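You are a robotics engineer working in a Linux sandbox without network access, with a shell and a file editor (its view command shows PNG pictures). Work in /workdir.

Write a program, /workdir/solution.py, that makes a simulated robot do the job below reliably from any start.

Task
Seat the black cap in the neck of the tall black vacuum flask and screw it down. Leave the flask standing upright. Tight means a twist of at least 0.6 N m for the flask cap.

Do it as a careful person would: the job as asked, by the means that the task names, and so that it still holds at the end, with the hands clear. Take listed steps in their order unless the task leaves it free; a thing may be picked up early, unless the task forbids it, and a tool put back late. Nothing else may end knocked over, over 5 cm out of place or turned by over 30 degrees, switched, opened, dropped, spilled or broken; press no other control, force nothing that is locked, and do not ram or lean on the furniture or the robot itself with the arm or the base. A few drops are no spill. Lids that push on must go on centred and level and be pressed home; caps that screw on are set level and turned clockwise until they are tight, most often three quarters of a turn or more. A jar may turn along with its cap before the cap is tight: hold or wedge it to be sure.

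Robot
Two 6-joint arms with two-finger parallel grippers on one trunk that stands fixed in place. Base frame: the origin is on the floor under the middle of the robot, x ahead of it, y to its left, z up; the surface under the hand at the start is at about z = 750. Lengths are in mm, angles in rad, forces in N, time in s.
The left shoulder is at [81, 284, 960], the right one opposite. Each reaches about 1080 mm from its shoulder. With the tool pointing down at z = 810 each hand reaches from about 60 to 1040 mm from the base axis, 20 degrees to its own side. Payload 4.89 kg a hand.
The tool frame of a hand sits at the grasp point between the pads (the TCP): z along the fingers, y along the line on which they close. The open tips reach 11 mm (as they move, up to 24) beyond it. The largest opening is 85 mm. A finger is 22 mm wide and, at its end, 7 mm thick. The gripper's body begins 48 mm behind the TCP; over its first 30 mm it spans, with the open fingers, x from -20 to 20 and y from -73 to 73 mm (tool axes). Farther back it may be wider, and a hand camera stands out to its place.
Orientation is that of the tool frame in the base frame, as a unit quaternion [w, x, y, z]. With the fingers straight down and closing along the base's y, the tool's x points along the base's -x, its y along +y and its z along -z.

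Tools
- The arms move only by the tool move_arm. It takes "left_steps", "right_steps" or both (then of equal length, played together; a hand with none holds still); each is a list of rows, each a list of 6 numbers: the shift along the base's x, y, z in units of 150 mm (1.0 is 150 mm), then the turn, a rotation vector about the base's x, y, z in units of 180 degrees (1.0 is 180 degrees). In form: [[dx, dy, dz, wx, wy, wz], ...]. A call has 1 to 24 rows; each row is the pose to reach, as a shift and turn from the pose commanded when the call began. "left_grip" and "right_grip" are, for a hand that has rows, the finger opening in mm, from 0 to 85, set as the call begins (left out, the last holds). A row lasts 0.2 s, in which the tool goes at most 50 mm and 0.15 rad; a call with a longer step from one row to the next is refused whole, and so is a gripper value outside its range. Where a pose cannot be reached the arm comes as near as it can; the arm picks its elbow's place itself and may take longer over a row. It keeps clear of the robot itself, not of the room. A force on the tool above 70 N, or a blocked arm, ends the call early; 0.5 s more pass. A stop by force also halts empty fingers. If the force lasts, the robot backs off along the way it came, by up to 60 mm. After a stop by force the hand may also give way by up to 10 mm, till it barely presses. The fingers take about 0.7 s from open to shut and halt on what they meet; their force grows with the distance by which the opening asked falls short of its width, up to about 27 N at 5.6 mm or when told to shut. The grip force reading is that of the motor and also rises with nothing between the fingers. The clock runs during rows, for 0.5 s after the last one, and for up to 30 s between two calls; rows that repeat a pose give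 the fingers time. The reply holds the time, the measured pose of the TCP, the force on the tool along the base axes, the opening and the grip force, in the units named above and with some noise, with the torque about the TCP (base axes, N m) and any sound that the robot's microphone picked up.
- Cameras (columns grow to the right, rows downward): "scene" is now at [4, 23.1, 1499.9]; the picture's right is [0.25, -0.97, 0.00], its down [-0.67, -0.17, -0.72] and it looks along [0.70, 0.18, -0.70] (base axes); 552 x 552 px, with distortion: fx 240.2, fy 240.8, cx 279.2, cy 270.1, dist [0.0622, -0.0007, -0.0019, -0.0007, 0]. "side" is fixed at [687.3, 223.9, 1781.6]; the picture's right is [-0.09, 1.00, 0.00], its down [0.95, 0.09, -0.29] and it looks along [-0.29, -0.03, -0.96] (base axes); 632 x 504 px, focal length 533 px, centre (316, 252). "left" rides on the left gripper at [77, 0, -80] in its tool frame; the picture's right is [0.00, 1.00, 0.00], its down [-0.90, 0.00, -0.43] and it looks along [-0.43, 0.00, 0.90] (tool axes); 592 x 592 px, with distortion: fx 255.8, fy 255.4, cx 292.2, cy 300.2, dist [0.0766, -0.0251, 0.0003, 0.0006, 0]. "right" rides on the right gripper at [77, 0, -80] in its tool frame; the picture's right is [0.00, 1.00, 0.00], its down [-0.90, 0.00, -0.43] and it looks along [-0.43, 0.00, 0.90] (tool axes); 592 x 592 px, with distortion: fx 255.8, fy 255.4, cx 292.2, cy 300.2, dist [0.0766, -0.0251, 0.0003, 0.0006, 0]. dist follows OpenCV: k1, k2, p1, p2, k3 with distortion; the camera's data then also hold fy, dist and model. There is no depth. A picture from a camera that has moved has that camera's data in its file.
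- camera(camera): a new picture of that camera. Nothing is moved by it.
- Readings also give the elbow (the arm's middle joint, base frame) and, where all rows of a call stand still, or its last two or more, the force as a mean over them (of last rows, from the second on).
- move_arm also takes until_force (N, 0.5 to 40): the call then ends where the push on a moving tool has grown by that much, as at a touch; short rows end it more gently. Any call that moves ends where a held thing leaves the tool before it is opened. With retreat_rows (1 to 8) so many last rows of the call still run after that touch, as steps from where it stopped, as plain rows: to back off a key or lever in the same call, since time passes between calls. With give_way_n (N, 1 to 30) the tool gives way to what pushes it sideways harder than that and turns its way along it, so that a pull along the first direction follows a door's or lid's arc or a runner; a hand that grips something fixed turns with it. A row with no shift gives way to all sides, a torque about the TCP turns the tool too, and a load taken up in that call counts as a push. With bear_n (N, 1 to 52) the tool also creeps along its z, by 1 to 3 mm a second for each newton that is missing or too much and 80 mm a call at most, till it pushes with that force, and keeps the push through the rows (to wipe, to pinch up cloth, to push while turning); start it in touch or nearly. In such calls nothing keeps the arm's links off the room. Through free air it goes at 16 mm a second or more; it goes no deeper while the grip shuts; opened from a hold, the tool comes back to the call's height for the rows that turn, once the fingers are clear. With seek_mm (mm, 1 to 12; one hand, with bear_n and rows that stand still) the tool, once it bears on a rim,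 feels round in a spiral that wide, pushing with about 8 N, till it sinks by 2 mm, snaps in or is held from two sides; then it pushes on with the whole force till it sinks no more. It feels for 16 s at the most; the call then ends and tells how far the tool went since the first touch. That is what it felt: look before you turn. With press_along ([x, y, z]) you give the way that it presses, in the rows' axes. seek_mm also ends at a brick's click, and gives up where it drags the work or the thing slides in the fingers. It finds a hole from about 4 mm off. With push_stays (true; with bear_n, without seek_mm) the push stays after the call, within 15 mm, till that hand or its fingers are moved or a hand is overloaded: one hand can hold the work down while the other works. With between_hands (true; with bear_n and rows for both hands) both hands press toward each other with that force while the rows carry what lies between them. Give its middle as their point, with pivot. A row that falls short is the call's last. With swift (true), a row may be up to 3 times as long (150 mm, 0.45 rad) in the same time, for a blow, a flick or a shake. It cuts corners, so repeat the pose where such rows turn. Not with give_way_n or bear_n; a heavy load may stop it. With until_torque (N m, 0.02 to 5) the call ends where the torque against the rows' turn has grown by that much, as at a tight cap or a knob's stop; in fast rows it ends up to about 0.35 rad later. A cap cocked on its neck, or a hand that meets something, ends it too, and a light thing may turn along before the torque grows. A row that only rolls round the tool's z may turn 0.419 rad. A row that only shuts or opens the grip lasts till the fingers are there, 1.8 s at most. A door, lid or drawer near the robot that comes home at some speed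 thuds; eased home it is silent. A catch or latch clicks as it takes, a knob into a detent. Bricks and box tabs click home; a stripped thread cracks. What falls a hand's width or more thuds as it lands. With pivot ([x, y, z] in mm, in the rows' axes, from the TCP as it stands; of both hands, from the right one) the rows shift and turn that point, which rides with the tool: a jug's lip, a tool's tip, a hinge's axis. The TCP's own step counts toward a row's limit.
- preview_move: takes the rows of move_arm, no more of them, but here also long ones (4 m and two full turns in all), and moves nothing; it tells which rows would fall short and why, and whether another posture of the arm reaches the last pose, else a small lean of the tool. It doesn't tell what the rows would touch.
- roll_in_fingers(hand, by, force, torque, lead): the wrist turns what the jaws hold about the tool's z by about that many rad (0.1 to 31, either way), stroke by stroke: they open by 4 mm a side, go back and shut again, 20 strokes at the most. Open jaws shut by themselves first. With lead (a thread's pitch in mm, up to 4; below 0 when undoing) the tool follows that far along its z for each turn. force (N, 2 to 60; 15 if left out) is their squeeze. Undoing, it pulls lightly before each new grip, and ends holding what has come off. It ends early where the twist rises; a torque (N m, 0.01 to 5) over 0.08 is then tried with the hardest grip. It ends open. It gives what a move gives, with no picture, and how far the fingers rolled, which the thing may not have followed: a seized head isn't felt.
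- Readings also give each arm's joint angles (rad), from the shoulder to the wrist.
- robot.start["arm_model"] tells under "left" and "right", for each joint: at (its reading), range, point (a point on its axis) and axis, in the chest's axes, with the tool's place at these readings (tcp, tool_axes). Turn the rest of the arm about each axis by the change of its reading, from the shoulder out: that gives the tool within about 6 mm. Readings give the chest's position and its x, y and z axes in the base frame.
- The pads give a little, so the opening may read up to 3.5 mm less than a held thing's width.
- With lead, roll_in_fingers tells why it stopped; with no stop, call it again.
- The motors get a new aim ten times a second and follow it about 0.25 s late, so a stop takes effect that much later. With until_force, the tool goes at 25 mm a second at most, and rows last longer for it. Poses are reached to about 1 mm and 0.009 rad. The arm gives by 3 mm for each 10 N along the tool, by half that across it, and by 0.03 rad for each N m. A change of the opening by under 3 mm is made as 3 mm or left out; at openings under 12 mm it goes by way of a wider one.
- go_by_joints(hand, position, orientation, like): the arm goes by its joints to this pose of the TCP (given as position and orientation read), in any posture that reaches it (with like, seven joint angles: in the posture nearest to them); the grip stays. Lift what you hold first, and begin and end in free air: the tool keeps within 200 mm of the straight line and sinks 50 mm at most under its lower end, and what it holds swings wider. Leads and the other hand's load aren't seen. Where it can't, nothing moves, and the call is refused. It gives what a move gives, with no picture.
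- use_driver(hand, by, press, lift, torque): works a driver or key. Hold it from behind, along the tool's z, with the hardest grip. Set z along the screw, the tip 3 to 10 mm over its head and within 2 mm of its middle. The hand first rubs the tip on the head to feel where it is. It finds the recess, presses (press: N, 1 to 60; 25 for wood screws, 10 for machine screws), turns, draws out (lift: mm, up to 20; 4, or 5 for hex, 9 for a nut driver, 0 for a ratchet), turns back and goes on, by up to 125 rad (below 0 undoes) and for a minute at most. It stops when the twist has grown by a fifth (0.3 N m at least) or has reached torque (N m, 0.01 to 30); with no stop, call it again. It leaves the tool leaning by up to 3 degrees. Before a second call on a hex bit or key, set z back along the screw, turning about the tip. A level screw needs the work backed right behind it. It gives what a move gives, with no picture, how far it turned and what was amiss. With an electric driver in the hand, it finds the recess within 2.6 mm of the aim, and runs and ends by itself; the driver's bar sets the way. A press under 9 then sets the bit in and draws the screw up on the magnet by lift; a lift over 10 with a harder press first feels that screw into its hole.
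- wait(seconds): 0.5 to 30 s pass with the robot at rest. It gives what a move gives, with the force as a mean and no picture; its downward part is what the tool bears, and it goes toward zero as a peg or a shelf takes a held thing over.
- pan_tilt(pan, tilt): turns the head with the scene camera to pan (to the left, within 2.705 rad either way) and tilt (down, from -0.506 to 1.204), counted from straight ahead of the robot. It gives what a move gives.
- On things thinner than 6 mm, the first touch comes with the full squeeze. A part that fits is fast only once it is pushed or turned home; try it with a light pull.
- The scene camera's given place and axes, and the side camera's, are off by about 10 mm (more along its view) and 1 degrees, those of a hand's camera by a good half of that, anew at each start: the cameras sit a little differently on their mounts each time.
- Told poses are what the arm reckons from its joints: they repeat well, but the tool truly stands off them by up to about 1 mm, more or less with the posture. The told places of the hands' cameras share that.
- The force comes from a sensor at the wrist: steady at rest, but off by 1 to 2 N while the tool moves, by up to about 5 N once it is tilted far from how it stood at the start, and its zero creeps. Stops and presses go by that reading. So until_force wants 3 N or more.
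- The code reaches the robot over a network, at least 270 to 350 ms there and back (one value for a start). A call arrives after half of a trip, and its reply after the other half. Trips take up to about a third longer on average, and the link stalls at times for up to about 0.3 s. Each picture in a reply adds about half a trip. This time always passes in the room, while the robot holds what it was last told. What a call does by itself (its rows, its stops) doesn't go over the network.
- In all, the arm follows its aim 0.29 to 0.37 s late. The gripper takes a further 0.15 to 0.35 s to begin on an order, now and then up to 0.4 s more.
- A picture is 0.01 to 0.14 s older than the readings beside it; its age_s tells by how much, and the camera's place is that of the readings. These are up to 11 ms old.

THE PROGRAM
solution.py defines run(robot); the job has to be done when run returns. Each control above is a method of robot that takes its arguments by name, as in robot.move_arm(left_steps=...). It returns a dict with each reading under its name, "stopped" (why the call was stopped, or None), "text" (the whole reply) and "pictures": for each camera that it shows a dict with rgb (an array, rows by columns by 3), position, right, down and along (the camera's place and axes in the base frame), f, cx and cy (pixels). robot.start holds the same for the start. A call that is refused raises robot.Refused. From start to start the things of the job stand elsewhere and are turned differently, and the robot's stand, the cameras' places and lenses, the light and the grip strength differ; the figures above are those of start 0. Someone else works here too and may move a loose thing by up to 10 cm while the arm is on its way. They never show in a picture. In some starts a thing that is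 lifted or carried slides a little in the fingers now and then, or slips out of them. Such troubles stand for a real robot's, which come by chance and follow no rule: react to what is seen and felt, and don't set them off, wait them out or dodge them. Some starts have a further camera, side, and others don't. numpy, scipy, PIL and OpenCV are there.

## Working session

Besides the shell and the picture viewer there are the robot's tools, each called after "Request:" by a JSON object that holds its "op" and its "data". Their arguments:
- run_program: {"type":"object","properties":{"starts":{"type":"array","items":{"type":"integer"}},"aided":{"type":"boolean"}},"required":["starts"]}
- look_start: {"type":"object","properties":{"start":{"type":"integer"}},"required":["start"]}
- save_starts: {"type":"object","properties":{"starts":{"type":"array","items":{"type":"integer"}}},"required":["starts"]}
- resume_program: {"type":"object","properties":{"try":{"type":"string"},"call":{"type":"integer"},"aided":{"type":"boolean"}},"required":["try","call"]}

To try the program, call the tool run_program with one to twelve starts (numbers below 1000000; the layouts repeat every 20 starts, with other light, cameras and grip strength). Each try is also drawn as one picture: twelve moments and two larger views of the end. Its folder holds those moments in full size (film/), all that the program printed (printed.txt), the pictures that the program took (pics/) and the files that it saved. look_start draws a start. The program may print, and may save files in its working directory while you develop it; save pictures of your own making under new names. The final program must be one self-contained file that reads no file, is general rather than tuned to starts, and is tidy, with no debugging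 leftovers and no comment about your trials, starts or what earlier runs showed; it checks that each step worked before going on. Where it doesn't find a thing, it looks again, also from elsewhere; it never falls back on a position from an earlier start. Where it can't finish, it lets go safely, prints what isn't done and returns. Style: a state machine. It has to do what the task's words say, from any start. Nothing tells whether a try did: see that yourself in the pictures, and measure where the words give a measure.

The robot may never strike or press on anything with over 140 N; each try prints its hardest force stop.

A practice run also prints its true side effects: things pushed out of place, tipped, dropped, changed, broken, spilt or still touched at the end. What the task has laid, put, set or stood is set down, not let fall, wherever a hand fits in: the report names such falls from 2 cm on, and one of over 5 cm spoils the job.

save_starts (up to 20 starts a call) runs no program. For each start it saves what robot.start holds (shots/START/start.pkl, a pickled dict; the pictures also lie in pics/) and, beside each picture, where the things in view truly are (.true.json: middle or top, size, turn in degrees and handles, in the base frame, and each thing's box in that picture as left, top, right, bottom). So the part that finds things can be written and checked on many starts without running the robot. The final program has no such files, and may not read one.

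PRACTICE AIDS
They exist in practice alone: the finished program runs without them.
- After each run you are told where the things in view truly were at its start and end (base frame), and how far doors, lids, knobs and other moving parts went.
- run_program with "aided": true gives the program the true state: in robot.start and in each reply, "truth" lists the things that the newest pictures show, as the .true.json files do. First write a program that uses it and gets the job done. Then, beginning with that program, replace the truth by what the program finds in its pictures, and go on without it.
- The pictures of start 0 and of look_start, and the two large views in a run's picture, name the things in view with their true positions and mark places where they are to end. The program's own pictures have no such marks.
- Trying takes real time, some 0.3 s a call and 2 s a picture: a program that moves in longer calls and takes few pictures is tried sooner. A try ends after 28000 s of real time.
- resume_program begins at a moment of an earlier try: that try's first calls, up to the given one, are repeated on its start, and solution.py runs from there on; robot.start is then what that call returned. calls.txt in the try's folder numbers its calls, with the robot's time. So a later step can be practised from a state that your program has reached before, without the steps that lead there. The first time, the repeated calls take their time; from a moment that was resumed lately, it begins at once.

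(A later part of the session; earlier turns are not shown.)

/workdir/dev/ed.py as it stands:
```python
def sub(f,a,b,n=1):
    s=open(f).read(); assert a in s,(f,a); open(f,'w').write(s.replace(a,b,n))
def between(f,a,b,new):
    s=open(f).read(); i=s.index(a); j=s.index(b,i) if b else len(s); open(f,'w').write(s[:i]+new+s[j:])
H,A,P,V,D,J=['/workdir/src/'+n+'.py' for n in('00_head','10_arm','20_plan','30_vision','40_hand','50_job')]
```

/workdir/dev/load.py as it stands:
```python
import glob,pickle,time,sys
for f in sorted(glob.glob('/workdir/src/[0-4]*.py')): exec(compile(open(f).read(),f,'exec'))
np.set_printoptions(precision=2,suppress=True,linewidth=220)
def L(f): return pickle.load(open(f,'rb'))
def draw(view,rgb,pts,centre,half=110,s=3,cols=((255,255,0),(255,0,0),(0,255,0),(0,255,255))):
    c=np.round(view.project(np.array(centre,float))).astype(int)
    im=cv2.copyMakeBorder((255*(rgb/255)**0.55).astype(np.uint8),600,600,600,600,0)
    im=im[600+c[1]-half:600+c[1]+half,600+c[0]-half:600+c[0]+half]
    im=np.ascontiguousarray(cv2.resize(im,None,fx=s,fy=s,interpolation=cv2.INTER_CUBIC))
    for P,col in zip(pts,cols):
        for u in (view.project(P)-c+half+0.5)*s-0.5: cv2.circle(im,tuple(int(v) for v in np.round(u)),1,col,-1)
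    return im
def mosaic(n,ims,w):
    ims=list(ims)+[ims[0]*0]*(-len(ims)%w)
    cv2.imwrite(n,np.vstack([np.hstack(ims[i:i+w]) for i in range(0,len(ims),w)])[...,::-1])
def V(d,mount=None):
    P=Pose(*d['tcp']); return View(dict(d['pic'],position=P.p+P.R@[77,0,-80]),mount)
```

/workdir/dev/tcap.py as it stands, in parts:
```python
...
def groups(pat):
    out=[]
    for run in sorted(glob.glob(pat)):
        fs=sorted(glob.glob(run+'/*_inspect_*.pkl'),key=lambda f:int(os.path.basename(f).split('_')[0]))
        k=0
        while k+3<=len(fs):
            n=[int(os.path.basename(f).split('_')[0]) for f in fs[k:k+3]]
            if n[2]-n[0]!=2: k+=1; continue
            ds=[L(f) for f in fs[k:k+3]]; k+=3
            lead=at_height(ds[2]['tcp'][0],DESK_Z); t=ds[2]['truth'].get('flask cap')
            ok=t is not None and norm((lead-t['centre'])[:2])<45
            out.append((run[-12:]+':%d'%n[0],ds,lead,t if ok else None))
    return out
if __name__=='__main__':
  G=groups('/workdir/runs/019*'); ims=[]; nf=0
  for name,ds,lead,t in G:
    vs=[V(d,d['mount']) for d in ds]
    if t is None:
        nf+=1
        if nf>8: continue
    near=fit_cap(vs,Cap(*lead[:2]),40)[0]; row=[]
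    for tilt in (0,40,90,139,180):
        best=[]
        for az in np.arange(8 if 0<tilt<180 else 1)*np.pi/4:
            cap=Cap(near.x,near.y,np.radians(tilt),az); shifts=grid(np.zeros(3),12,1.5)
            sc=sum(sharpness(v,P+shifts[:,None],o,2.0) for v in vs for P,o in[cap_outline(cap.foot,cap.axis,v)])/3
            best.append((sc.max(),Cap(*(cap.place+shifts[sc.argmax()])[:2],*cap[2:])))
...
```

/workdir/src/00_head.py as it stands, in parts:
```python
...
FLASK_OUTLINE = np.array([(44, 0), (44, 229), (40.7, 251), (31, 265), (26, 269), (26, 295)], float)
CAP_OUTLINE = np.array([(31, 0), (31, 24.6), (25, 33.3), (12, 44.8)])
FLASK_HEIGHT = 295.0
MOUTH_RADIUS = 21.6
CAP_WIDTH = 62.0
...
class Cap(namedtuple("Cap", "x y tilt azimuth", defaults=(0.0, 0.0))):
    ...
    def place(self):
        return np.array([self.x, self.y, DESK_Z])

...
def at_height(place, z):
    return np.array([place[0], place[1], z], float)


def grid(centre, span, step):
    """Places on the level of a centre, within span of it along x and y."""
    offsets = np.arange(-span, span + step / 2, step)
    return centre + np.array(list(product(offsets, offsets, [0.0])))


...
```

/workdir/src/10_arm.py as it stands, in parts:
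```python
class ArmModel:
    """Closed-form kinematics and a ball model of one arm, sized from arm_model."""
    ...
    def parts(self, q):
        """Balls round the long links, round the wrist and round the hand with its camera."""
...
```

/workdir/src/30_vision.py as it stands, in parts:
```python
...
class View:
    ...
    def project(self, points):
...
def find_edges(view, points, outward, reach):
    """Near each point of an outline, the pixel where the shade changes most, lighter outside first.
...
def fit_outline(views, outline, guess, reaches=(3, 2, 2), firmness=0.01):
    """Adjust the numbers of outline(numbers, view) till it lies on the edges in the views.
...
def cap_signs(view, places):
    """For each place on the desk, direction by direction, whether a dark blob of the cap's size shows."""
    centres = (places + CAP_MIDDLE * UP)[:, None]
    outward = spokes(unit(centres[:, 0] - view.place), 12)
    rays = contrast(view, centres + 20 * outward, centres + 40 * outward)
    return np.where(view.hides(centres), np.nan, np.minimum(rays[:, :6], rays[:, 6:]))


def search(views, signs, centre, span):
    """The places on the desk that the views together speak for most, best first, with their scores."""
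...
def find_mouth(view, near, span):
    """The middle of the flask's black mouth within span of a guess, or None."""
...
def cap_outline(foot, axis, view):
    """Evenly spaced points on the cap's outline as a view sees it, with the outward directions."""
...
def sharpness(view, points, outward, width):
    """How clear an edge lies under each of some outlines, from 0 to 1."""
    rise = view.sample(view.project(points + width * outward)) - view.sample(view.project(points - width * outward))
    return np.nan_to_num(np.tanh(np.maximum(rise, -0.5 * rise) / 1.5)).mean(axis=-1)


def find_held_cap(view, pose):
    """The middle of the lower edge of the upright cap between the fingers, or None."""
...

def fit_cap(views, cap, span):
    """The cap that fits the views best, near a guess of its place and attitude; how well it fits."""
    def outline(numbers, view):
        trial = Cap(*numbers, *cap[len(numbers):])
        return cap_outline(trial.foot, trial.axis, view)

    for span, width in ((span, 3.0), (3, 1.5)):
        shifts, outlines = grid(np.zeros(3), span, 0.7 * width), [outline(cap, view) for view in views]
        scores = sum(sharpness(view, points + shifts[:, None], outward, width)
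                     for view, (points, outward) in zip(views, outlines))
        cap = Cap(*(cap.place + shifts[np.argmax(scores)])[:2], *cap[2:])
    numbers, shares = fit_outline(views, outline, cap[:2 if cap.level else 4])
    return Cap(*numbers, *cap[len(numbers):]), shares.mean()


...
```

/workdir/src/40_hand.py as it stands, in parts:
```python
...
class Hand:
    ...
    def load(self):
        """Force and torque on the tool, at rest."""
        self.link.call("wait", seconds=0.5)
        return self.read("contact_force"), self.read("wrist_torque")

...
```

View /tmp/m.png

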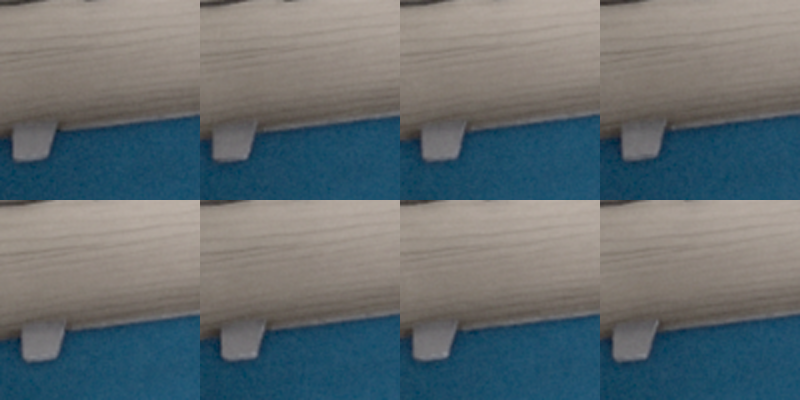

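```bash
cd /workdir && cat > /tmp/t1.py <<'E'
import sys,os; sys.path.insert(0,'/workdir/dev')
from load import *
import load
S=[]
for run in sorted(glob.glob('/workdir/runs/019*')):
    fs=sorted(glob.glob(run+'/*_transfer_*.pkl')+glob.glob(run+'/*_grasp_left.pkl')+glob.glob(run+'/*_grasp_right.pkl'),key=lambda f:int(os.path.basename(f).split('_')[0]))
    for a,b in zip(fs,fs[1:]):
        da,db=L(a),L(b)
        if da['tcp'][0][2]>880 and db['tcp'][0][2]<860 and da['truth']['flask cap']['centre']==db['truth']['flask cap']['centre']:
            t=db['truth']['flask cap']; vs=[V(d,d['mount']) for d in(da,db)]; c=t['centre']
            if t['tilt'] in(0,180): cap=fit_cap(vs,Cap(c[0],c[1],np.radians(t['tilt'])),2)[0]
            else: cap=max((fit_cap(vs,Cap(c[0],c[1],np.radians(139),az),2) for az in np.arange(8)*np.pi/4),key=lambda r:r[1])[0]
            S.append([vs,cap,t])
print([s[2]['tilt'] for s in S])
def setp(p): load.CAP_OUTLINE=np.array([(p[0],0),(p[1],p[2]),(p[3],p[4]),(p[5],p[6])])
p=np.array([31,31,24.6,25,33.3,12,44.8]); p0=p.copy()
for it in range(3):
    setp(p); E=[]
    for s in S:
        s[1],sh=fit_cap(s[0],s[1],1); E.append([find_edges(v,*cap_outline(s[1].foot,s[1].axis,v),2.5) for v in s[0]])
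        s.append(sh)
    def res(x):
        setp(x[:7]); out=[(x[:7]-p0)*0.1]
        for k,(s,es) in enumerate(zip(S,E)):
            c=s[1]._replace(x=s[1].x+x[7+2*k],y=s[1].y+x[8+2*k])
            for v,(px,n,cl) in zip(s[0],es): out.append(cl*np.sum((v.project(cap_outline(c.foot,c.axis,v)[0])-px)*n,axis=1))
        return np.concatenate(out)
    r=least_squares(res,np.append(p,np.zeros(2*len(S))),loss='cauchy',f_scale=0.5,max_nfev=6,diff_step=None); p=r.x[:7]; print(p,r.cost,np.array([s[-1] for s in S]))
print([round(np.degrees(s[1].tilt)) for s in S])
E
time python3 /tmp/t1.py
```

```text
[0, 139, 139, 0, 0, 0, 180, 139, 180, 0, 139, 0, 180, 180, 180, 180, 180, 180, 180, 180, 0, 180]
[31.25 31.34 23.64 27.46 30.85 10.85 45.15] 290.2592338707002 [0.94 0.6  0.62 0.78 0.89 0.79 0.72 0.64 0.7  0.68 0.26 1.   0.93 0.81 0.4  0.75 0.97 0.79 0.38 0.62 0.74 0.65]
[31.24 31.38 23.43 26.83 31.55 10.18 45.28] 242.9433417394198 [0.97 0.7  0.7  0.84 0.92 0.92 0.78 0.72 0.87 0.83 0.29 1.   0.92 0.83 0.4  0.82 0.97 0.85 0.78 0.77 0.82 0.89]
[31.24 31.38 23.42 26.67 31.73  9.99 45.31] 242.5582995187247 [0.97 0.7  0.72 0.85 0.92 0.91 0.78 0.74 0.85 0.83 0.31 0.99 0.92 0.81 0.4  0.79 0.97 0.84 0.78 0.8  0.84 0.9 ]
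[0, 138, 137, 0, 0, 0, 180, 138, 180, 0, 138, 0, 180, 180, 180, 180, 180, 180, 180, 180, 0, 180]
real	2m0.375s
user	2m1.666s
sys	0m0.321s
```

```bash
cd /workdir && python3 - <<'E'
import sys; sys.path.insert(0,'dev')
from ed import *
sub(H,"np.array([(31, 0), (31, 24.6), (25, 33.3), (12, 44.8)])","np.array([(31.2, 0), (31.2, 23.5), (26.6, 31.8), (11, 45.3)])")
between(V,"def fit_cap",None,'''def slide_cap(views, cap, span, width):
    """The cap shifted by up to span to where its outline is clearest; how clear that is."""
    shifts, outlines = grid(np.zeros(3), span, 0.8 * width), [cap_outline(cap.foot, cap.axis, v) for v in views]
    scores = np.mean([sharpness(view, points + shifts[:, None], outward, width)
                      for view, (points, outward) in zip(views, outlines)], axis=0)
    return scores.max(), Cap(*(cap.place + shifts[np.argmax(scores)])[:2], *cap[2:])


def fit_cap(views, cap, free):
    """The cap with some of its numbers adjusted to the edges in the views; how clear its outline is."""
    def outline(numbers, view):
        trial = cap._replace(**dict(zip(free, numbers)))
        return cap_outline(trial.foot, trial.axis, view)

    numbers, _ = fit_outline(views, outline, [getattr(cap, name) for name in free], reaches=(2.5, 1.5))
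    return (np.mean([sharpness(view, *outline(numbers, view), 1.2) for view in views]),
            cap._replace(**dict(zip(free, numbers))))


def follow_cap(view, cap):
    """The cap as a nearer view shows it, or None if it has been moved or turned over."""
    cap = slide_cap([view], slide_cap([view], cap, 18, 3.0)[1], 3, 1.2)[1]
    clearness, cap = fit_cap([view], cap, ("x", "y") if cap.level else ("x", "y", "azimuth"))
    return cap if clearness > 0.5 else None


def find_cap(views, near):
    """The cap near a place on the desk, at rest in any way or else leaning on something; or None."""
    near = max(slide_cap(views, Cap(*near[:2], tilt), 40, 4.0) for tilt in (0.0, np.pi))[1]
    fits = []
    for tilt in (*CAP_RESTS, np.radians(35)):
        cap = near._replace(tilt=tilt)
        azimuths = [0.0] if cap.level else np.arange(12) * np.pi / 6
        cap = max(slide_cap(views, cap._replace(azimuth=way), 12, 2.0) for way in azimuths)[1]
        free = ("x", "y") if cap.level else ("x", "y", "azimuth") if tilt in CAP_RESTS else Cap._fields
        clearness, cap = fit_cap(views, cap, free)
        fits.append((clearness - 0.03 * (len(free) - 2), cap))
    if DEBUG: print(*['%3.0f:%.2f'%(np.degrees(c.tilt),s) for s,c in fits],end=' ')
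    clearness, cap = max(fits)
    darkness = np.nanmean([cap_signs(view, cap.place[None]) for view in views])
    if DEBUG: print('dark %.2f'%darkness,end=' ')
    return cap if clearness > 0.55 and darkness > 0.5 else None
DEBUG=0
''')
sub(H,"FLASK_HEIGHT = 295.0\n","CAP_RESTS = np.radians([0, 90, 139, 180])       # upright, on its side, on its dome, upside down\nFLASK_HEIGHT = 295.0\n")
between('dev/tcap.py',"            lead=at_height","            ok=",'''            t=ds[2]['truth'].get('flask cap'); lead=ds[2].get('lead')
            if lead is None:
                lead=at_height(ds[2]['tcp'][0],DESK_Z)
                if t is None or norm((lead-t['centre'])[:2])>45: lead=np.array([997,-519,750.])
''')
between('dev/tcap.py',"if __name__",None,'''if __name__=='__main__':
  import load; load.DEBUG=1
  G=groups('/workdir/runs/'+sys.argv[1]); ims=[]; nf=0
  for name,ds,lead,t in G:
    vs=[V(d,d['mount']) for d in ds]
    if t is None:
        nf+=1
        if nf>int(sys.argv[2]): continue
    print(name[-8:],'%3s'%(t['tilt'] if t else '---'),end=' | '); t0=time.time()
    cap=find_cap(vs,lead); print('->',cap and round(np.degrees(cap.tilt)),t and cap and (cap.place-t['centre'])[:2].round(1),'%.1fs'%(time.time()-t0))
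    if t is None: ims+=[draw(v,d['pic']['rgb'],[],lead+23*UP,half=50,s=2) for v,d in zip(vs,ds)]
  if ims: mosaic('/tmp/m.png',ims,6)
''')
E
python3 dev/tcap.py '019*' 4; cat dev/tv6.py | head -30
```

```text
rt104:15   0 |   0:0.87  90:0.49 139:0.53 180:0.44   6:0.82 dark 0.89 -> 0 [ 0.8 -0. ] 4.5s
rt104:27   0 |   0:0.89  90:0.47 139:0.50 180:0.42   7:0.80 dark 0.91 -> 0 [ 1.8 -0.1] 4.8s
rt104:38 139 |   0:0.69  90:0.62 139:0.81 180:0.61  38:0.64 dark 0.96 -> 139 [-0.1 -1.1] 4.1s
rt104:48 139 |   0:0.68  90:0.60 139:0.83 180:0.60  38:0.63 dark 0.96 -> 139 [ 1.4 -0.7] 4.6s
rt105:15   0 |   0:0.85  90:0.43 139:0.42 180:0.43   9:0.69 dark 0.88 -> 0 [-1.9 -0.2] 4.1s
rt105:44   0 |   0:0.83  90:0.44 139:0.45 180:0.42  -5:0.76 dark 0.84 -> 0 [-2.6  0.2] 4.2s
rt105:55   0 |   0:0.83  90:0.40 139:0.42 180:0.40  32:0.50 dark 0.77 -> 0 [-1.4 -0.3] 4.1s
rt105:66 180 |   0:0.45  90:0.63 139:0.59 180:0.72  34:0.63 dark 0.93 -> 180 [-3.4 -0.5] 4.2s
rt105:94 139 |   0:0.58  90:0.58 139:0.78 180:0.63  38:0.57 dark 0.98 -> 139 [-3.1  0.6] 4.0s
t105:104 180 |   0:0.46  90:0.62 139:0.59 180:0.72  33:0.62 dark 0.91 -> 180 [-2.9  0.2] 4.1s
t105:132   0 |   0:0.84  90:0.45 139:0.46 180:0.40   7:0.76 dark 0.85 -> 0 [-2.   0.2] 4.3s
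t105:142 139 |   0:0.56  90:0.59 139:0.77 180:0.69  30:0.62 dark 0.94 -> 139 [-2.3 -0.6] 3.5s
t105:170 --- |   0:0.29  90:0.27 139:0.26 180:0.28  34:0.25 dark -0.88 -> None None 4.2s
t105:196 --- |   0:0.29  90:0.28 139:0.27 180:0.29  34:0.25 dark -0.89 -> None None 3.5s
t105:222 --- |   0:0.30  90:0.26 139:0.27 180:0.30  28:0.25 dark -0.89 -> None None 4.0s
t105:244 --- |   0:0.30  90:0.27 139:0.28 180:0.29  27:0.25 dark -0.90 -> None None 4.0s
rt107:15   0 |   0:0.90  90:0.45 139:0.55 180:0.44   1:0.84 dark 0.88 -> 0 [0.1 1. ] 4.2s
rt107:25 180 |   0:0.58  90:0.66 139:0.66 180:0.72  31:0.70 dark 0.82 -> 180 [-0.8 -0.2] 3.6s
rt107:30 180 |   0:0.56  90:0.66 139:0.63 180:0.70  31:0.70 dark 0.80 -> 180 [-0.4  0.3] 3.6s
rt107:39 180 |   0:0.58  90:0.65 139:0.67 180:0.67  30:0.69 dark 0.86 -> 30 [-2.  -3.9] 3.8s
rt107:49 180 |   0:0.58  90:0.60 139:0.64 180:0.66  28:0.66 dark 0.85 -> 28 [-3.6 -1. ] 4.1s
rt107:54 180 |   0:0.59  90:0.67 139:0.68 180:0.70  27:0.70 dark 0.80 -> 180 [-0.5 -0.1] 3.8s
rt107:64 180 |   0:0.61  90:0.66 139:0.69 180:0.71  30:0.71 dark 0.90 -> 30 [-2.1 -3.7] 4.1s
rt107:69 180 |   0:0.55  90:0.66 139:0.68 180:0.69  31:0.69 dark 0.87 -> 31 [-2.3 -4.1] 3.6s
rt107:74 180 |   0:0.57  90:0.66 139:0.64 180:0.67  25:0.68 dark 0.85 -> 25 [-1.9 -1.1] 4.3s
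rt107:84 180 |   0:0.60  90:0.66 139:0.68 180:0.73  29:0.70 dark 0.81 -> 180 [-0.8  0. ] 3.9s
t107:112   0 |   0:0.72  90:0.43 139:0.42 180:0.42  26:0.42 dark 0.41 -> None None 4.2s
t107:123 180 |   0:0.60  90:0.66 139:0.67 180:0.74  27:0.69 dark 0.79 -> 180 [0.2 0. ] 3.9s
exec(open('/workdir/dev/load.py').read())
M=L('dev/mounts.pkl')
for r in M:
    o=[]; 
    for tag in('held60','held200','held345','aim'):
        f=glob.glob(r+f'/*_{tag}.pkl')
        if not f: continue
        d=L(f[0]); v=V(d,M[r]); P=Pose(*d['tcp'])
        if d['width']<50: continue
        t=time.time(); foot,sh=find_held_cap(v,P); t=time.time()-t
        c=d['truth']['flask cap']; tr=np.array(c['centre'])-23*UP
        o.append(f"{P.R.T@(foot-P.p)-[0,0,26]} {sh:.2f} z{(P.R.T@(tr-P.p))[2]-26:.0f}")
        if tag=='aim':
            m=find_mouth(v,d['truth']['vacuum flask']['centre'],30); R0=P.R
            o.append(f"relerr {P.R.T[:2]@((foot-m)-(tr-np.array(d['truth']['vacuum flask']['centre'])))}")
        if tag=='seated': o.append(f'vs mouth {P.R.T@(foot-m)}')
    print(r[-2:],' | '.join(o))
print(t)
```

View /tmp/m.png

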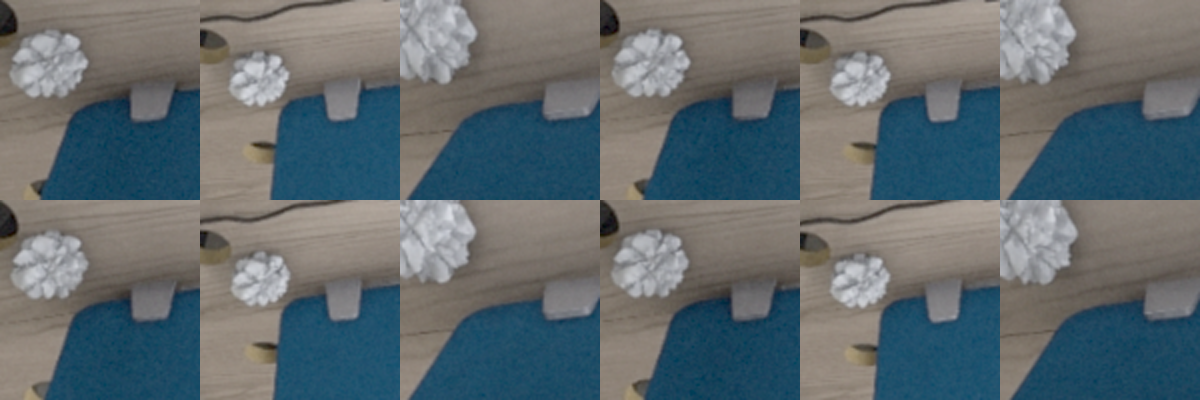

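```bash
cd /workdir && python3 - <<'E'
import sys; sys.path.insert(0,'dev')
from ed import *
sub(V,"fits.append((clearness - 0.03 * (len(free) - 2), cap))","fits.append((clearness - 0.03 * (len(free) - 2) ** 2, cap))")
sub(V,"clearness > 0.55 and darkness > 0.5","clearness > 0.5 and darkness > 0.2")
E
cat > /tmp/t1.py <<'E'
import sys,os; sys.path.insert(0,'/workdir/dev')
from tcap import *
import load; load.DEBUG=1
G=[g for g in groups('/workdir/runs/019*105') if g[3] is None][:2]
for name,ds,lead,t in G:
    vs=[V(d,d['mount']) for d in ds]
    for s,p in search(vs,cap_signs,(900,-500),150)[:3]: print('%.2f'%s,p,end=' '); print(find_cap(vs,p))
# close views
o=[]
for f in sorted(glob.glob('/workdir/runs/01[789]*/*_grasp_[lr]*.pkl')+glob.glob('/workdir/runs/019*/*_transfer_*.pkl')):
    d=L(f); t=d['truth'].get('flask cap')
    if not t or t['tilt'] not in(0,180) or d['tcp'][0][2]>950 or d['width']<80: continue
    v=V(d,d['mount']); c=t['centre']; cap=Cap(c[0]+5,c[1]-4,np.radians(t['tilt']))
    cap=slide_cap([v],slide_cap([v],cap,18,3.0)[1],3,1.2)[1]; s,cap=fit_cap([v],cap,'xy'); o.append('%d:%.2f/%.1f'%(t['tilt'],s,norm((cap.place-c)[:2])))
print(*o)
# held cap
M=L('dev/mounts.pkl'); E=[]
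fs=[(f,M[r]) for r in M for f in glob.glob(r+'/*_aim.pkl')]+[(f,None) for f in glob.glob('runs/018*/*_aim_*.pkl')]
for f,m in fs:
    d=L(f); v=V(d,d['mount'] if m is None else m); P=Pose(*d['tcp'])
    if d['width']<50: continue
    foot=find_held_cap(v,P); tr=np.array(d['truth']['flask cap']['centre'])-22.7*UP; fl=np.array(d['truth']['vacuum flask']['centre']); m=find_mouth(v,fl,30)
    if foot is None or m is None: print('none',f); continue
    E.append([*(P.R.T[:2]@((foot-m)-(tr-fl))*1),foot[2]-tr[2]])
E=np.array(E); print(len(E),E.mean(0),E.std(0),abs(E).max(0))
d=L('/workdir/shots/1/start.pkl'); m=ArmModel('left',d['arm_model']['left'],np.array(d['chest position']))
def g(q): l,w,h=m.parts(np.array(q)); return round(gap(h,l[-12:])),round(gap(h,l[:-12])),round(gap(w,l[:11]))
print('touch',g([0.487,0.899,2.016,4.243,2.625,0.216]))
for el in(2.0,2.4): print([(b,g([1,0.65,el,el+0.65+1.57,b,0])) for b in(1.6,1.9,2.1,2.2,2.3,2.4,2.5)])
E
python3 /tmp/t1.py
```

```text
0.21 [ 990. -514.  750.]   0:0.29  90:0.27 139:0.29 180:0.28  29:0.20 dark -0.88 None
0.21 [ 902. -594.  750.]   0:0.34  90:0.34 139:0.31 180:0.28  30:0.20 dark -0.12 None
0.17 [ 982. -418.  750.]   0:0.12  90:0.09 139:0.10 180:0.11  40:-0.00 dark -0.31 None
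0.21 [ 982. -506.  750.]   0:0.29  90:0.27 139:0.29 180:0.28  30:0.21 dark -0.85 None
0.20 [ 902. -594.  750.]   0:0.34  90:0.33 139:0.29 180:0.27  31:0.20 dark -0.11 None
0.17 [ 982. -426.  750.]   0:0.11  90:0.09 139:0.09 180:0.10  31:-0.01 dark -0.34 None
0:0.85/1.1 0:0.90/1.2 0:0.87/1.4 0:0.88/1.2 0:0.84/1.5 0:0.88/2.0 0:0.84/1.5 0:0.89/1.3 0:0.84/1.6 0:0.90/2.0 0:0.80/0.8 0:0.77/0.7 0:0.82/1.4 0:0.81/1.0 0:0.92/0.7 0:0.94/0.9 0:0.89/1.7 0:0.92/1.7 0:0.83/0.8 0:0.80/1.5 0:0.91/1.3 0:0.94/0.9 0:0.93/1.2 0:0.95/1.5 180:0.83/2.2 180:0.86/1.9 0:0.82/1.0 0:0.84/1.2 0:0.86/1.2 0:0.81/1.4 0:0.87/1.9 0:0.94/1.3 0:0.82/1.0 0:0.86/0.7 180:0.77/2.2 180:0.81/2.9 0:0.67/2.2 0:0.65/1.1 180:0.88/1.4 180:0.80/1.5 0:0.92/1.5 0:0.94/1.7 180:0.92/2.3 180:0.96/1.8 180:0.67/5.2 180:0.72/0.7 180:0.86/0.7 180:0.67/0.9 180:0.75/0.8 180:0.70/0.6 180:0.86/0.7 180:0.95/1.6 180:0.98/1.1 180:0.72/0.7 180:0.89/0.7 180:0.69/0.7 180:0.81/1.1 180:0.87/0.4 180:0.86/1.0
15 [-0.09 -0.08  0.89] [0.46 0.48 0.75] [0.92 1.01 2.19]
touch (17, 226, 187)
[(1.6, (86, 253, 181)), (1.9, (68, 251, 182)), (2.1, (56, 247, 184)), (2.2, (49, 245, 185)), (2.3, (42, 241, 186)), (2.4, (34, 238, 187)), (2.5, (22, 234, 188))]
[(1.6, (67, 162, 90)), (1.9, (48, 159, 91)), (2.1, (35, 156, 92)), (2.2, (28, 154, 93)), (2.3, (21, 151, 94)), (2.4, (12, 148, 96)), (2.5, (3, 145, 97))]
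```

```bash
cd /workdir && ls && wc -l src/*.py dev/*.py && cat src/00_head.py src/10_arm.py
```

```text
build.sh
dev
pics
runs
shots
solution.py
src
start0
  147 src/00_head.py
  112 src/10_arm.py
  214 src/20_plan.py
  257 src/30_vision.py
  124 src/40_hand.py
  418 src/50_job.py
    2 dev/am.py
   41 dev/base.py
   15 dev/brief.py
   19 dev/drop.py
    5 dev/ed.py
  144 dev/exp1.py
   35 dev/exp2.py
   45 dev/exp3.py
   45 dev/expbase.py
   40 dev/harness.py
   24 dev/kin.py
    3 dev/lay.py
   17 dev/load.py
    1 dev/opt.py
   19 dev/t2.py
   30 dev/tcap.py
   55 dev/tplan.py
    8 dev/tv1.py
   11 dev/tv2.py
   24 dev/tv3.py
   20 dev/tv4.py
   19 dev/tv5.py
   18 dev/tv6.py
   24 dev/vis.py
 1936 total
"""Screw the black cap onto the vacuum flask.

One hand fetches the cap, lowers it over the neck and turns it; the other hand
holds the flask down by its shoulder meanwhile. Lengths are in mm, angles in
rad, forces in N and twists in N m; places are in the base frame.
"""
from collections import Counter, namedtuple
from itertools import product

import cv2
import numpy as np
from numpy.linalg import norm
from scipy.ndimage import gaussian_filter, map_coordinates, maximum_filter
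from scipy.optimize import least_squares
from scipy.spatial.distance import cdist
from scipy.spatial.transform import Rotation

DESK_Z = 750.0
UP = np.array([0.0, 0.0, 1.0])

# The two parts as outlines of revolution: (radius, height above their foot).
FLASK_OUTLINE = np.array([(44, 0), (44, 229), (40.7, 251), (31, 265), (26, 269), (26, 295)], float)
CAP_OUTLINE = np.array([(31.2, 0), (31.2, 23.5), (26.6, 31.8), (11, 45.3)])
CAP_RESTS = np.radians([0, 90, 139, 180])       # upright, on its side, on its dome, upside down
FLASK_HEIGHT = 295.0
MOUTH_RADIUS = 21.6
CAP_WIDTH = 62.0
CAP_MIDDLE = 23.0
RIM_Z = DESK_Z + FLASK_HEIGHT
SEAT_DEPTH = 17.5       # the cap sinks this far over the neck before the thread bears
THREAD_LEAD = 4.0

GRIP_HEIGHT = 26.0      # TCP above the held cap's lower edge
SKIRT_HEIGHT = 18.0     # the same along the axis of a cap that has tipped over
HOLD_ENTRY_Z = RIM_Z - 29.0     # the holding pads pass beside the flask's shoulder here
HOLD_Z = RIM_Z - 41.0           # and close on it here
LIFT = FLASK_HEIGHT + 50.0      # the cap is raised this far before it is carried
TRAVEL_Z = DESK_Z + GRIP_HEIGHT + LIFT
STANDBY = 100.0         # the holding hand waits this far from the flask's axis
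MOUTH_VIEW = (50, 0, 75)        # in the tool frame: seen from near, past the held cap
CAMERA_AT = (77, 0, -80)        # in the tool frame
OPEN = 85.0
TIGHT = 0.85            # the twist aimed at; the task asks for 0.6
TIGHT_ENOUGH = 0.7      # where the flask turns in the holding fingers before that
MAX_VISITS = 12         # of any one state

WORK_AREA = (740, -50), 460     # the middle and half the side of the square that is searched
LOOKOUTS = [(520, -150, 0.0), (520, 150, 0.0), (640, -250, 0.6), (640, 200, -0.6),
            (380, -250, 0.0), (380, 150, 0.0)]      # x, y and heading of a hand that searches
# A turn of the wrist and the mouth's place in the tool frame, for each picture that measures a camera.
MOUNT_VIEWS = [(0, (70, 0, 170)), (0, (60, 70, 120)), (0, (60, -70, 120)), (1.2, MOUTH_VIEW),
               (-1.2, MOUTH_VIEW), (0, (120, 0, 90)), (0, (-10, 0, 80)), (0, MOUTH_VIEW)]

Pose = namedtuple("Pose", "p R")


class Cap(namedtuple("Cap", "x y tilt azimuth", defaults=(0.0, 0.0))):
    """The cap on the desk: the place under its middle, how far and whither its top is tipped."""

    @property
    def place(self):
        return np.array([self.x, self.y, DESK_Z])

    @property
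    def axis(self):
        return turn(self.azimuth * UP) @ [np.sin(self.tilt), 0.0, np.cos(self.tilt)]

    @property
    def foot(self):
        """The middle of the edge round its opening."""
        height = max(CAP_OUTLINE @ [abs(np.sin(self.tilt)), -np.cos(self.tilt)])
        return at_height(self.place - CAP_MIDDLE * self.axis, DESK_Z + height)

    @property
    def level(self):
        return self.tilt in (0.0, np.pi)


class Trouble(Exception):
    """A step did not work; the text tells what was seen or felt."""


# ---------------------------------------------------------------- geometry

def unit(vectors):
    return vectors / norm(vectors, axis=-1, keepdims=True)


def spokes(axis, count):
    """Unit vectors all round an axis, or round each of many."""
    first = unit(np.cross(axis, [0.31, 0.95, 0.02]))[..., None, :]
    angles = np.linspace(0, 2 * np.pi, count, endpoint=False)[:, None]
    return np.cos(angles) * first + np.sin(angles) * np.cross(axis[..., None, :], first)


def turn(rotvec):
    return Rotation.from_rotvec(rotvec).as_matrix()


def rotvec_between(R0, R1):
    return Rotation.from_matrix(R1 @ R0.T).as_rotvec()


def tool_axes(yaw, lean=0.0):
    """Fingers down, then tipped by lean toward the heading yaw, closing level."""
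    return turn(yaw * UP) @ turn([0, -lean, 0]) @ np.diag([-1.0, 1.0, -1.0])


def wrap(angle, near):
    return near + (angle - near + np.pi) % (2 * np.pi) - np.pi


def at_height(place, z):
    return np.array([place[0], place[1], z], float)


def grid(centre, span, step):
    """Places on the level of a centre, within span of it along x and y."""
    offsets = np.arange(-span, span + step / 2, step)
    return centre + np.array(list(product(offsets, offsets, [0.0])))


def shifted(pose, by):
    return Pose(pose.p + by, pose.R)


def line(start, goal, step, angle_step=0.13):
    """The poses of a straight move, the start left out."""
    shift, spin = goal.p - start.p, rotvec_between(start.R, goal.R)
    count = max(1, int(np.ceil(max(norm(shift) / step, norm(spin) / angle_step))))
    return [Pose(start.p + shift * k, turn(spin * k) @ start.R)
            for k in np.arange(1, count + 1) / count]


def capsule(a, b, radius, count):
    """A row of balls (x, y, z, radius) from a to b."""
    k = np.linspace(0, 1, count)[:, None]
    return np.column_stack([a + k * (b - a), np.full(count, float(radius))])


def gap(balls, others):
    return (cdist(balls[:, :3], others[:, :3]) - balls[:, 3:] - others[:, 3]).min()


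def flask_balls(place):
    rim = [(*at_height(place, RIM_Z - 10) + 15 * turn(k * np.pi / 3 * UP)[0], 16) for k in range(6)]
    return np.vstack([capsule(at_height(place, DESK_Z), at_height(place, RIM_Z - 58), 45, 12), rim])


class ArmModel:
    """Closed-form kinematics and a ball model of one arm, sized from arm_model."""

    def __init__(self, name, model, chest):
        points, axes = np.array(model["point"]) + chest, np.array(model["axis"])
        across = axes[1]
        self.side = 1 if name == "left" else -1
        self.base = points[0]
        self.upper = norm(np.cross(points[3] - points[0], across))
        self.fore = norm(np.cross(points[4] - points[3], across))
        self.offset = abs((points[5] - points[0]) @ across)
        self.wrist = abs((points[6] - points[5]) @ axes[5])
        self.tool = abs((np.array(model["tcp"]) + chest - points[5]) @ axes[6])
        self.low, self.high = np.delete(np.array(model["range"]), 2, axis=0).T
        self.low = np.maximum(self.low + 0.08, [-1.0, -0.5, 0.3, -9, 0.4, -2.85])
        self.high = np.minimum(self.high - 0.08, [1.7, 9, 9, 9, np.pi - 0.4, 2.85])

    def joints(self, pose, strict=True):
        """Joint angles for a pose; None if it is out of comfortable reach."""
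        x, z = pose.R[:, 0], pose.R[:, 2]
        d = pose.p - self.tool * z - self.base
        reach = max(np.hypot(d[0], d[1]), self.offset)
        heading = np.arctan2(d[1], d[0]) + self.side * np.arcsin(self.offset / reach)
        out = np.array([np.cos(heading), np.sin(heading), 0.0])
        bend = np.arccos(np.clip(self.side * (z[0] * out[1] - z[1] * out[0]), -1, 1))
        pitch = np.arctan2(-z @ out, -z[2])
        w = np.cos(pitch) * out - np.sin(pitch) * UP
        r, h = d @ out - self.wrist * np.cos(pitch), d[2] + self.wrist * np.sin(pitch)
        cosine = (r * r + h * h - self.upper ** 2 - self.fore ** 2) / (2 * self.upper * self.fore)
        elbow = np.arccos(np.clip(cosine, -1, 1))
        lift = np.arctan2(r, h) - np.arctan2(self.fore * np.sin(elbow),
                                             self.upper + self.fore * np.cos(elbow))
        roll = -self.side * np.arctan2(w @ pose.R[:, 1], -w @ x)
        q = np.array([-self.side * heading, lift, elbow, lift + elbow - pitch, bend, roll])
        return None if strict and (np.any(q < self.low) or np.any(q > self.high)) else q

    def frames(self, q):
        """The inward direction, the elbow, the first wrist joint, the wrist's middle, the pose."""
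        heading, pitch = -self.side * q[0], q[1] + q[2] - q[3]
        out = np.array([np.cos(heading), np.sin(heading), 0.0])
        inward = self.side * np.array([out[1], -out[0], 0.0])
        elbow = self.base + self.upper * (np.sin(q[1]) * out + np.cos(q[1]) * UP)
        knuckle = elbow + self.fore * (np.sin(q[1] + q[2]) * out + np.cos(q[1] + q[2]) * UP)
        w = np.cos(pitch) * out - np.sin(pitch) * UP
        middle = knuckle + self.offset * inward + self.wrist * w
        z = np.cos(q[4]) * inward - np.sin(q[4]) * (np.cos(pitch) * UP + np.sin(pitch) * out)
        x = -np.cos(q[5]) * w + self.side * np.sin(q[5]) * np.cross(z, w)
        R = np.column_stack([x, np.cross(z, x), z])
        return inward, elbow, knuckle, middle, Pose(middle + self.tool * z, R)

    def pose(self, q):
        return self.frames(q)[-1]

    def parts(self, q):
        """Balls round the long links, round the wrist and round the hand with its camera."""
        inward, elbow, knuckle, middle, (p, R) = self.frames(q)
        x, y, z = R.T
        inner = self.offset * inward
        links = [capsule(self.base - 150 * UP, self.base, 62, 3),
                 capsule(self.base + inner, elbow + inner, 58, 8),
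                 capsule(elbow + inner, elbow, 60, 3),
                 capsule(elbow + 7 * inward, knuckle + 7 * inward, 40, 12)]
        wrist = [capsule(knuckle - 13 * inward, knuckle + inner, 42, 6),
                 capsule(knuckle + inner, middle, 42, 4),
                 capsule(middle - 20 * z, middle + 40 * z, 42, 3)]
        hand = [capsule(middle + 70 * z, p - 110 * z, 41, 4),
                capsule(p - 72 * z - 50 * y, p - 72 * z + 50 * y, 24, 5),
                capsule(p + 45 * x - 115 * z, p + 82 * x - 92 * z, 30, 2),
                capsule(p - 40 * z + 55 * y, p + 2 * z + 46 * y, 13, 3),
                capsule(p - 40 * z - 55 * y, p + 2 * z - 46 * y, 13, 3)]
        return np.vstack(links), np.vstack(wrist), np.vstack(hand)

    def balls(self, q, fingers=True):
        return np.vstack(self.parts(q))[:None if fingers else -6]


class Room(namedtuple("Room", "far left right obstacles")):
    """What an arm has to keep clear of: some balls, the desk, and whatever may
    stand behind or beside the stretch of desk on which the two parts were seen."""

    def widened(self, place, behind=110, left=310, right=110):
        """The room, given that there is so much space round a place."""
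        return Room(max(self.far, place[0] + behind), max(self.left, place[1] + left),
                    min(self.right, place[1] - right), self.obstacles)

    def plus(self, *balls):
        return self._replace(obstacles=np.vstack([self.obstacles, *balls]))

    def clearance(self, model, q):
        links, wrist, hand = model.parts(q)
        balls = np.vstack([links[3:], wrist, hand])
        x, y, z, r = balls.T
        behind = np.maximum(self.far - x, z - (DESK_Z + 330))
        beside = np.maximum.reduce([self.left - y, z - (DESK_Z + 490), 230 - x])
        walls = np.minimum.reduce([y - self.right, 620 - y, x + 180])
        above = np.where(r > 15, z - DESK_Z, np.inf)
        fixed = (np.minimum.reduce([behind, beside, walls, above]) - r).min()
        itself = min(gap(hand, links), gap(wrist, links[:11])) + 15
        return min(fixed, itself, gap(balls, self.obstacles))

    def least_clearance(self, model, poses):
        """The least clearance over some poses; -inf if one is out of reach."""
        joints = [model.joints(pose) for pose in poses]
        if any(q is None for q in joints):
            return -np.inf
        return min(self.clearance(model, q) for q in joints)


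MAST = capsule(np.array([-30.0, 0.0, 850.0]), np.array([-30.0, 0.0, 1520.0]), 35, 16)
OPEN_AIR = Room(250, 425, -600, MAST)       # high over the desk, whatever stands on it
```

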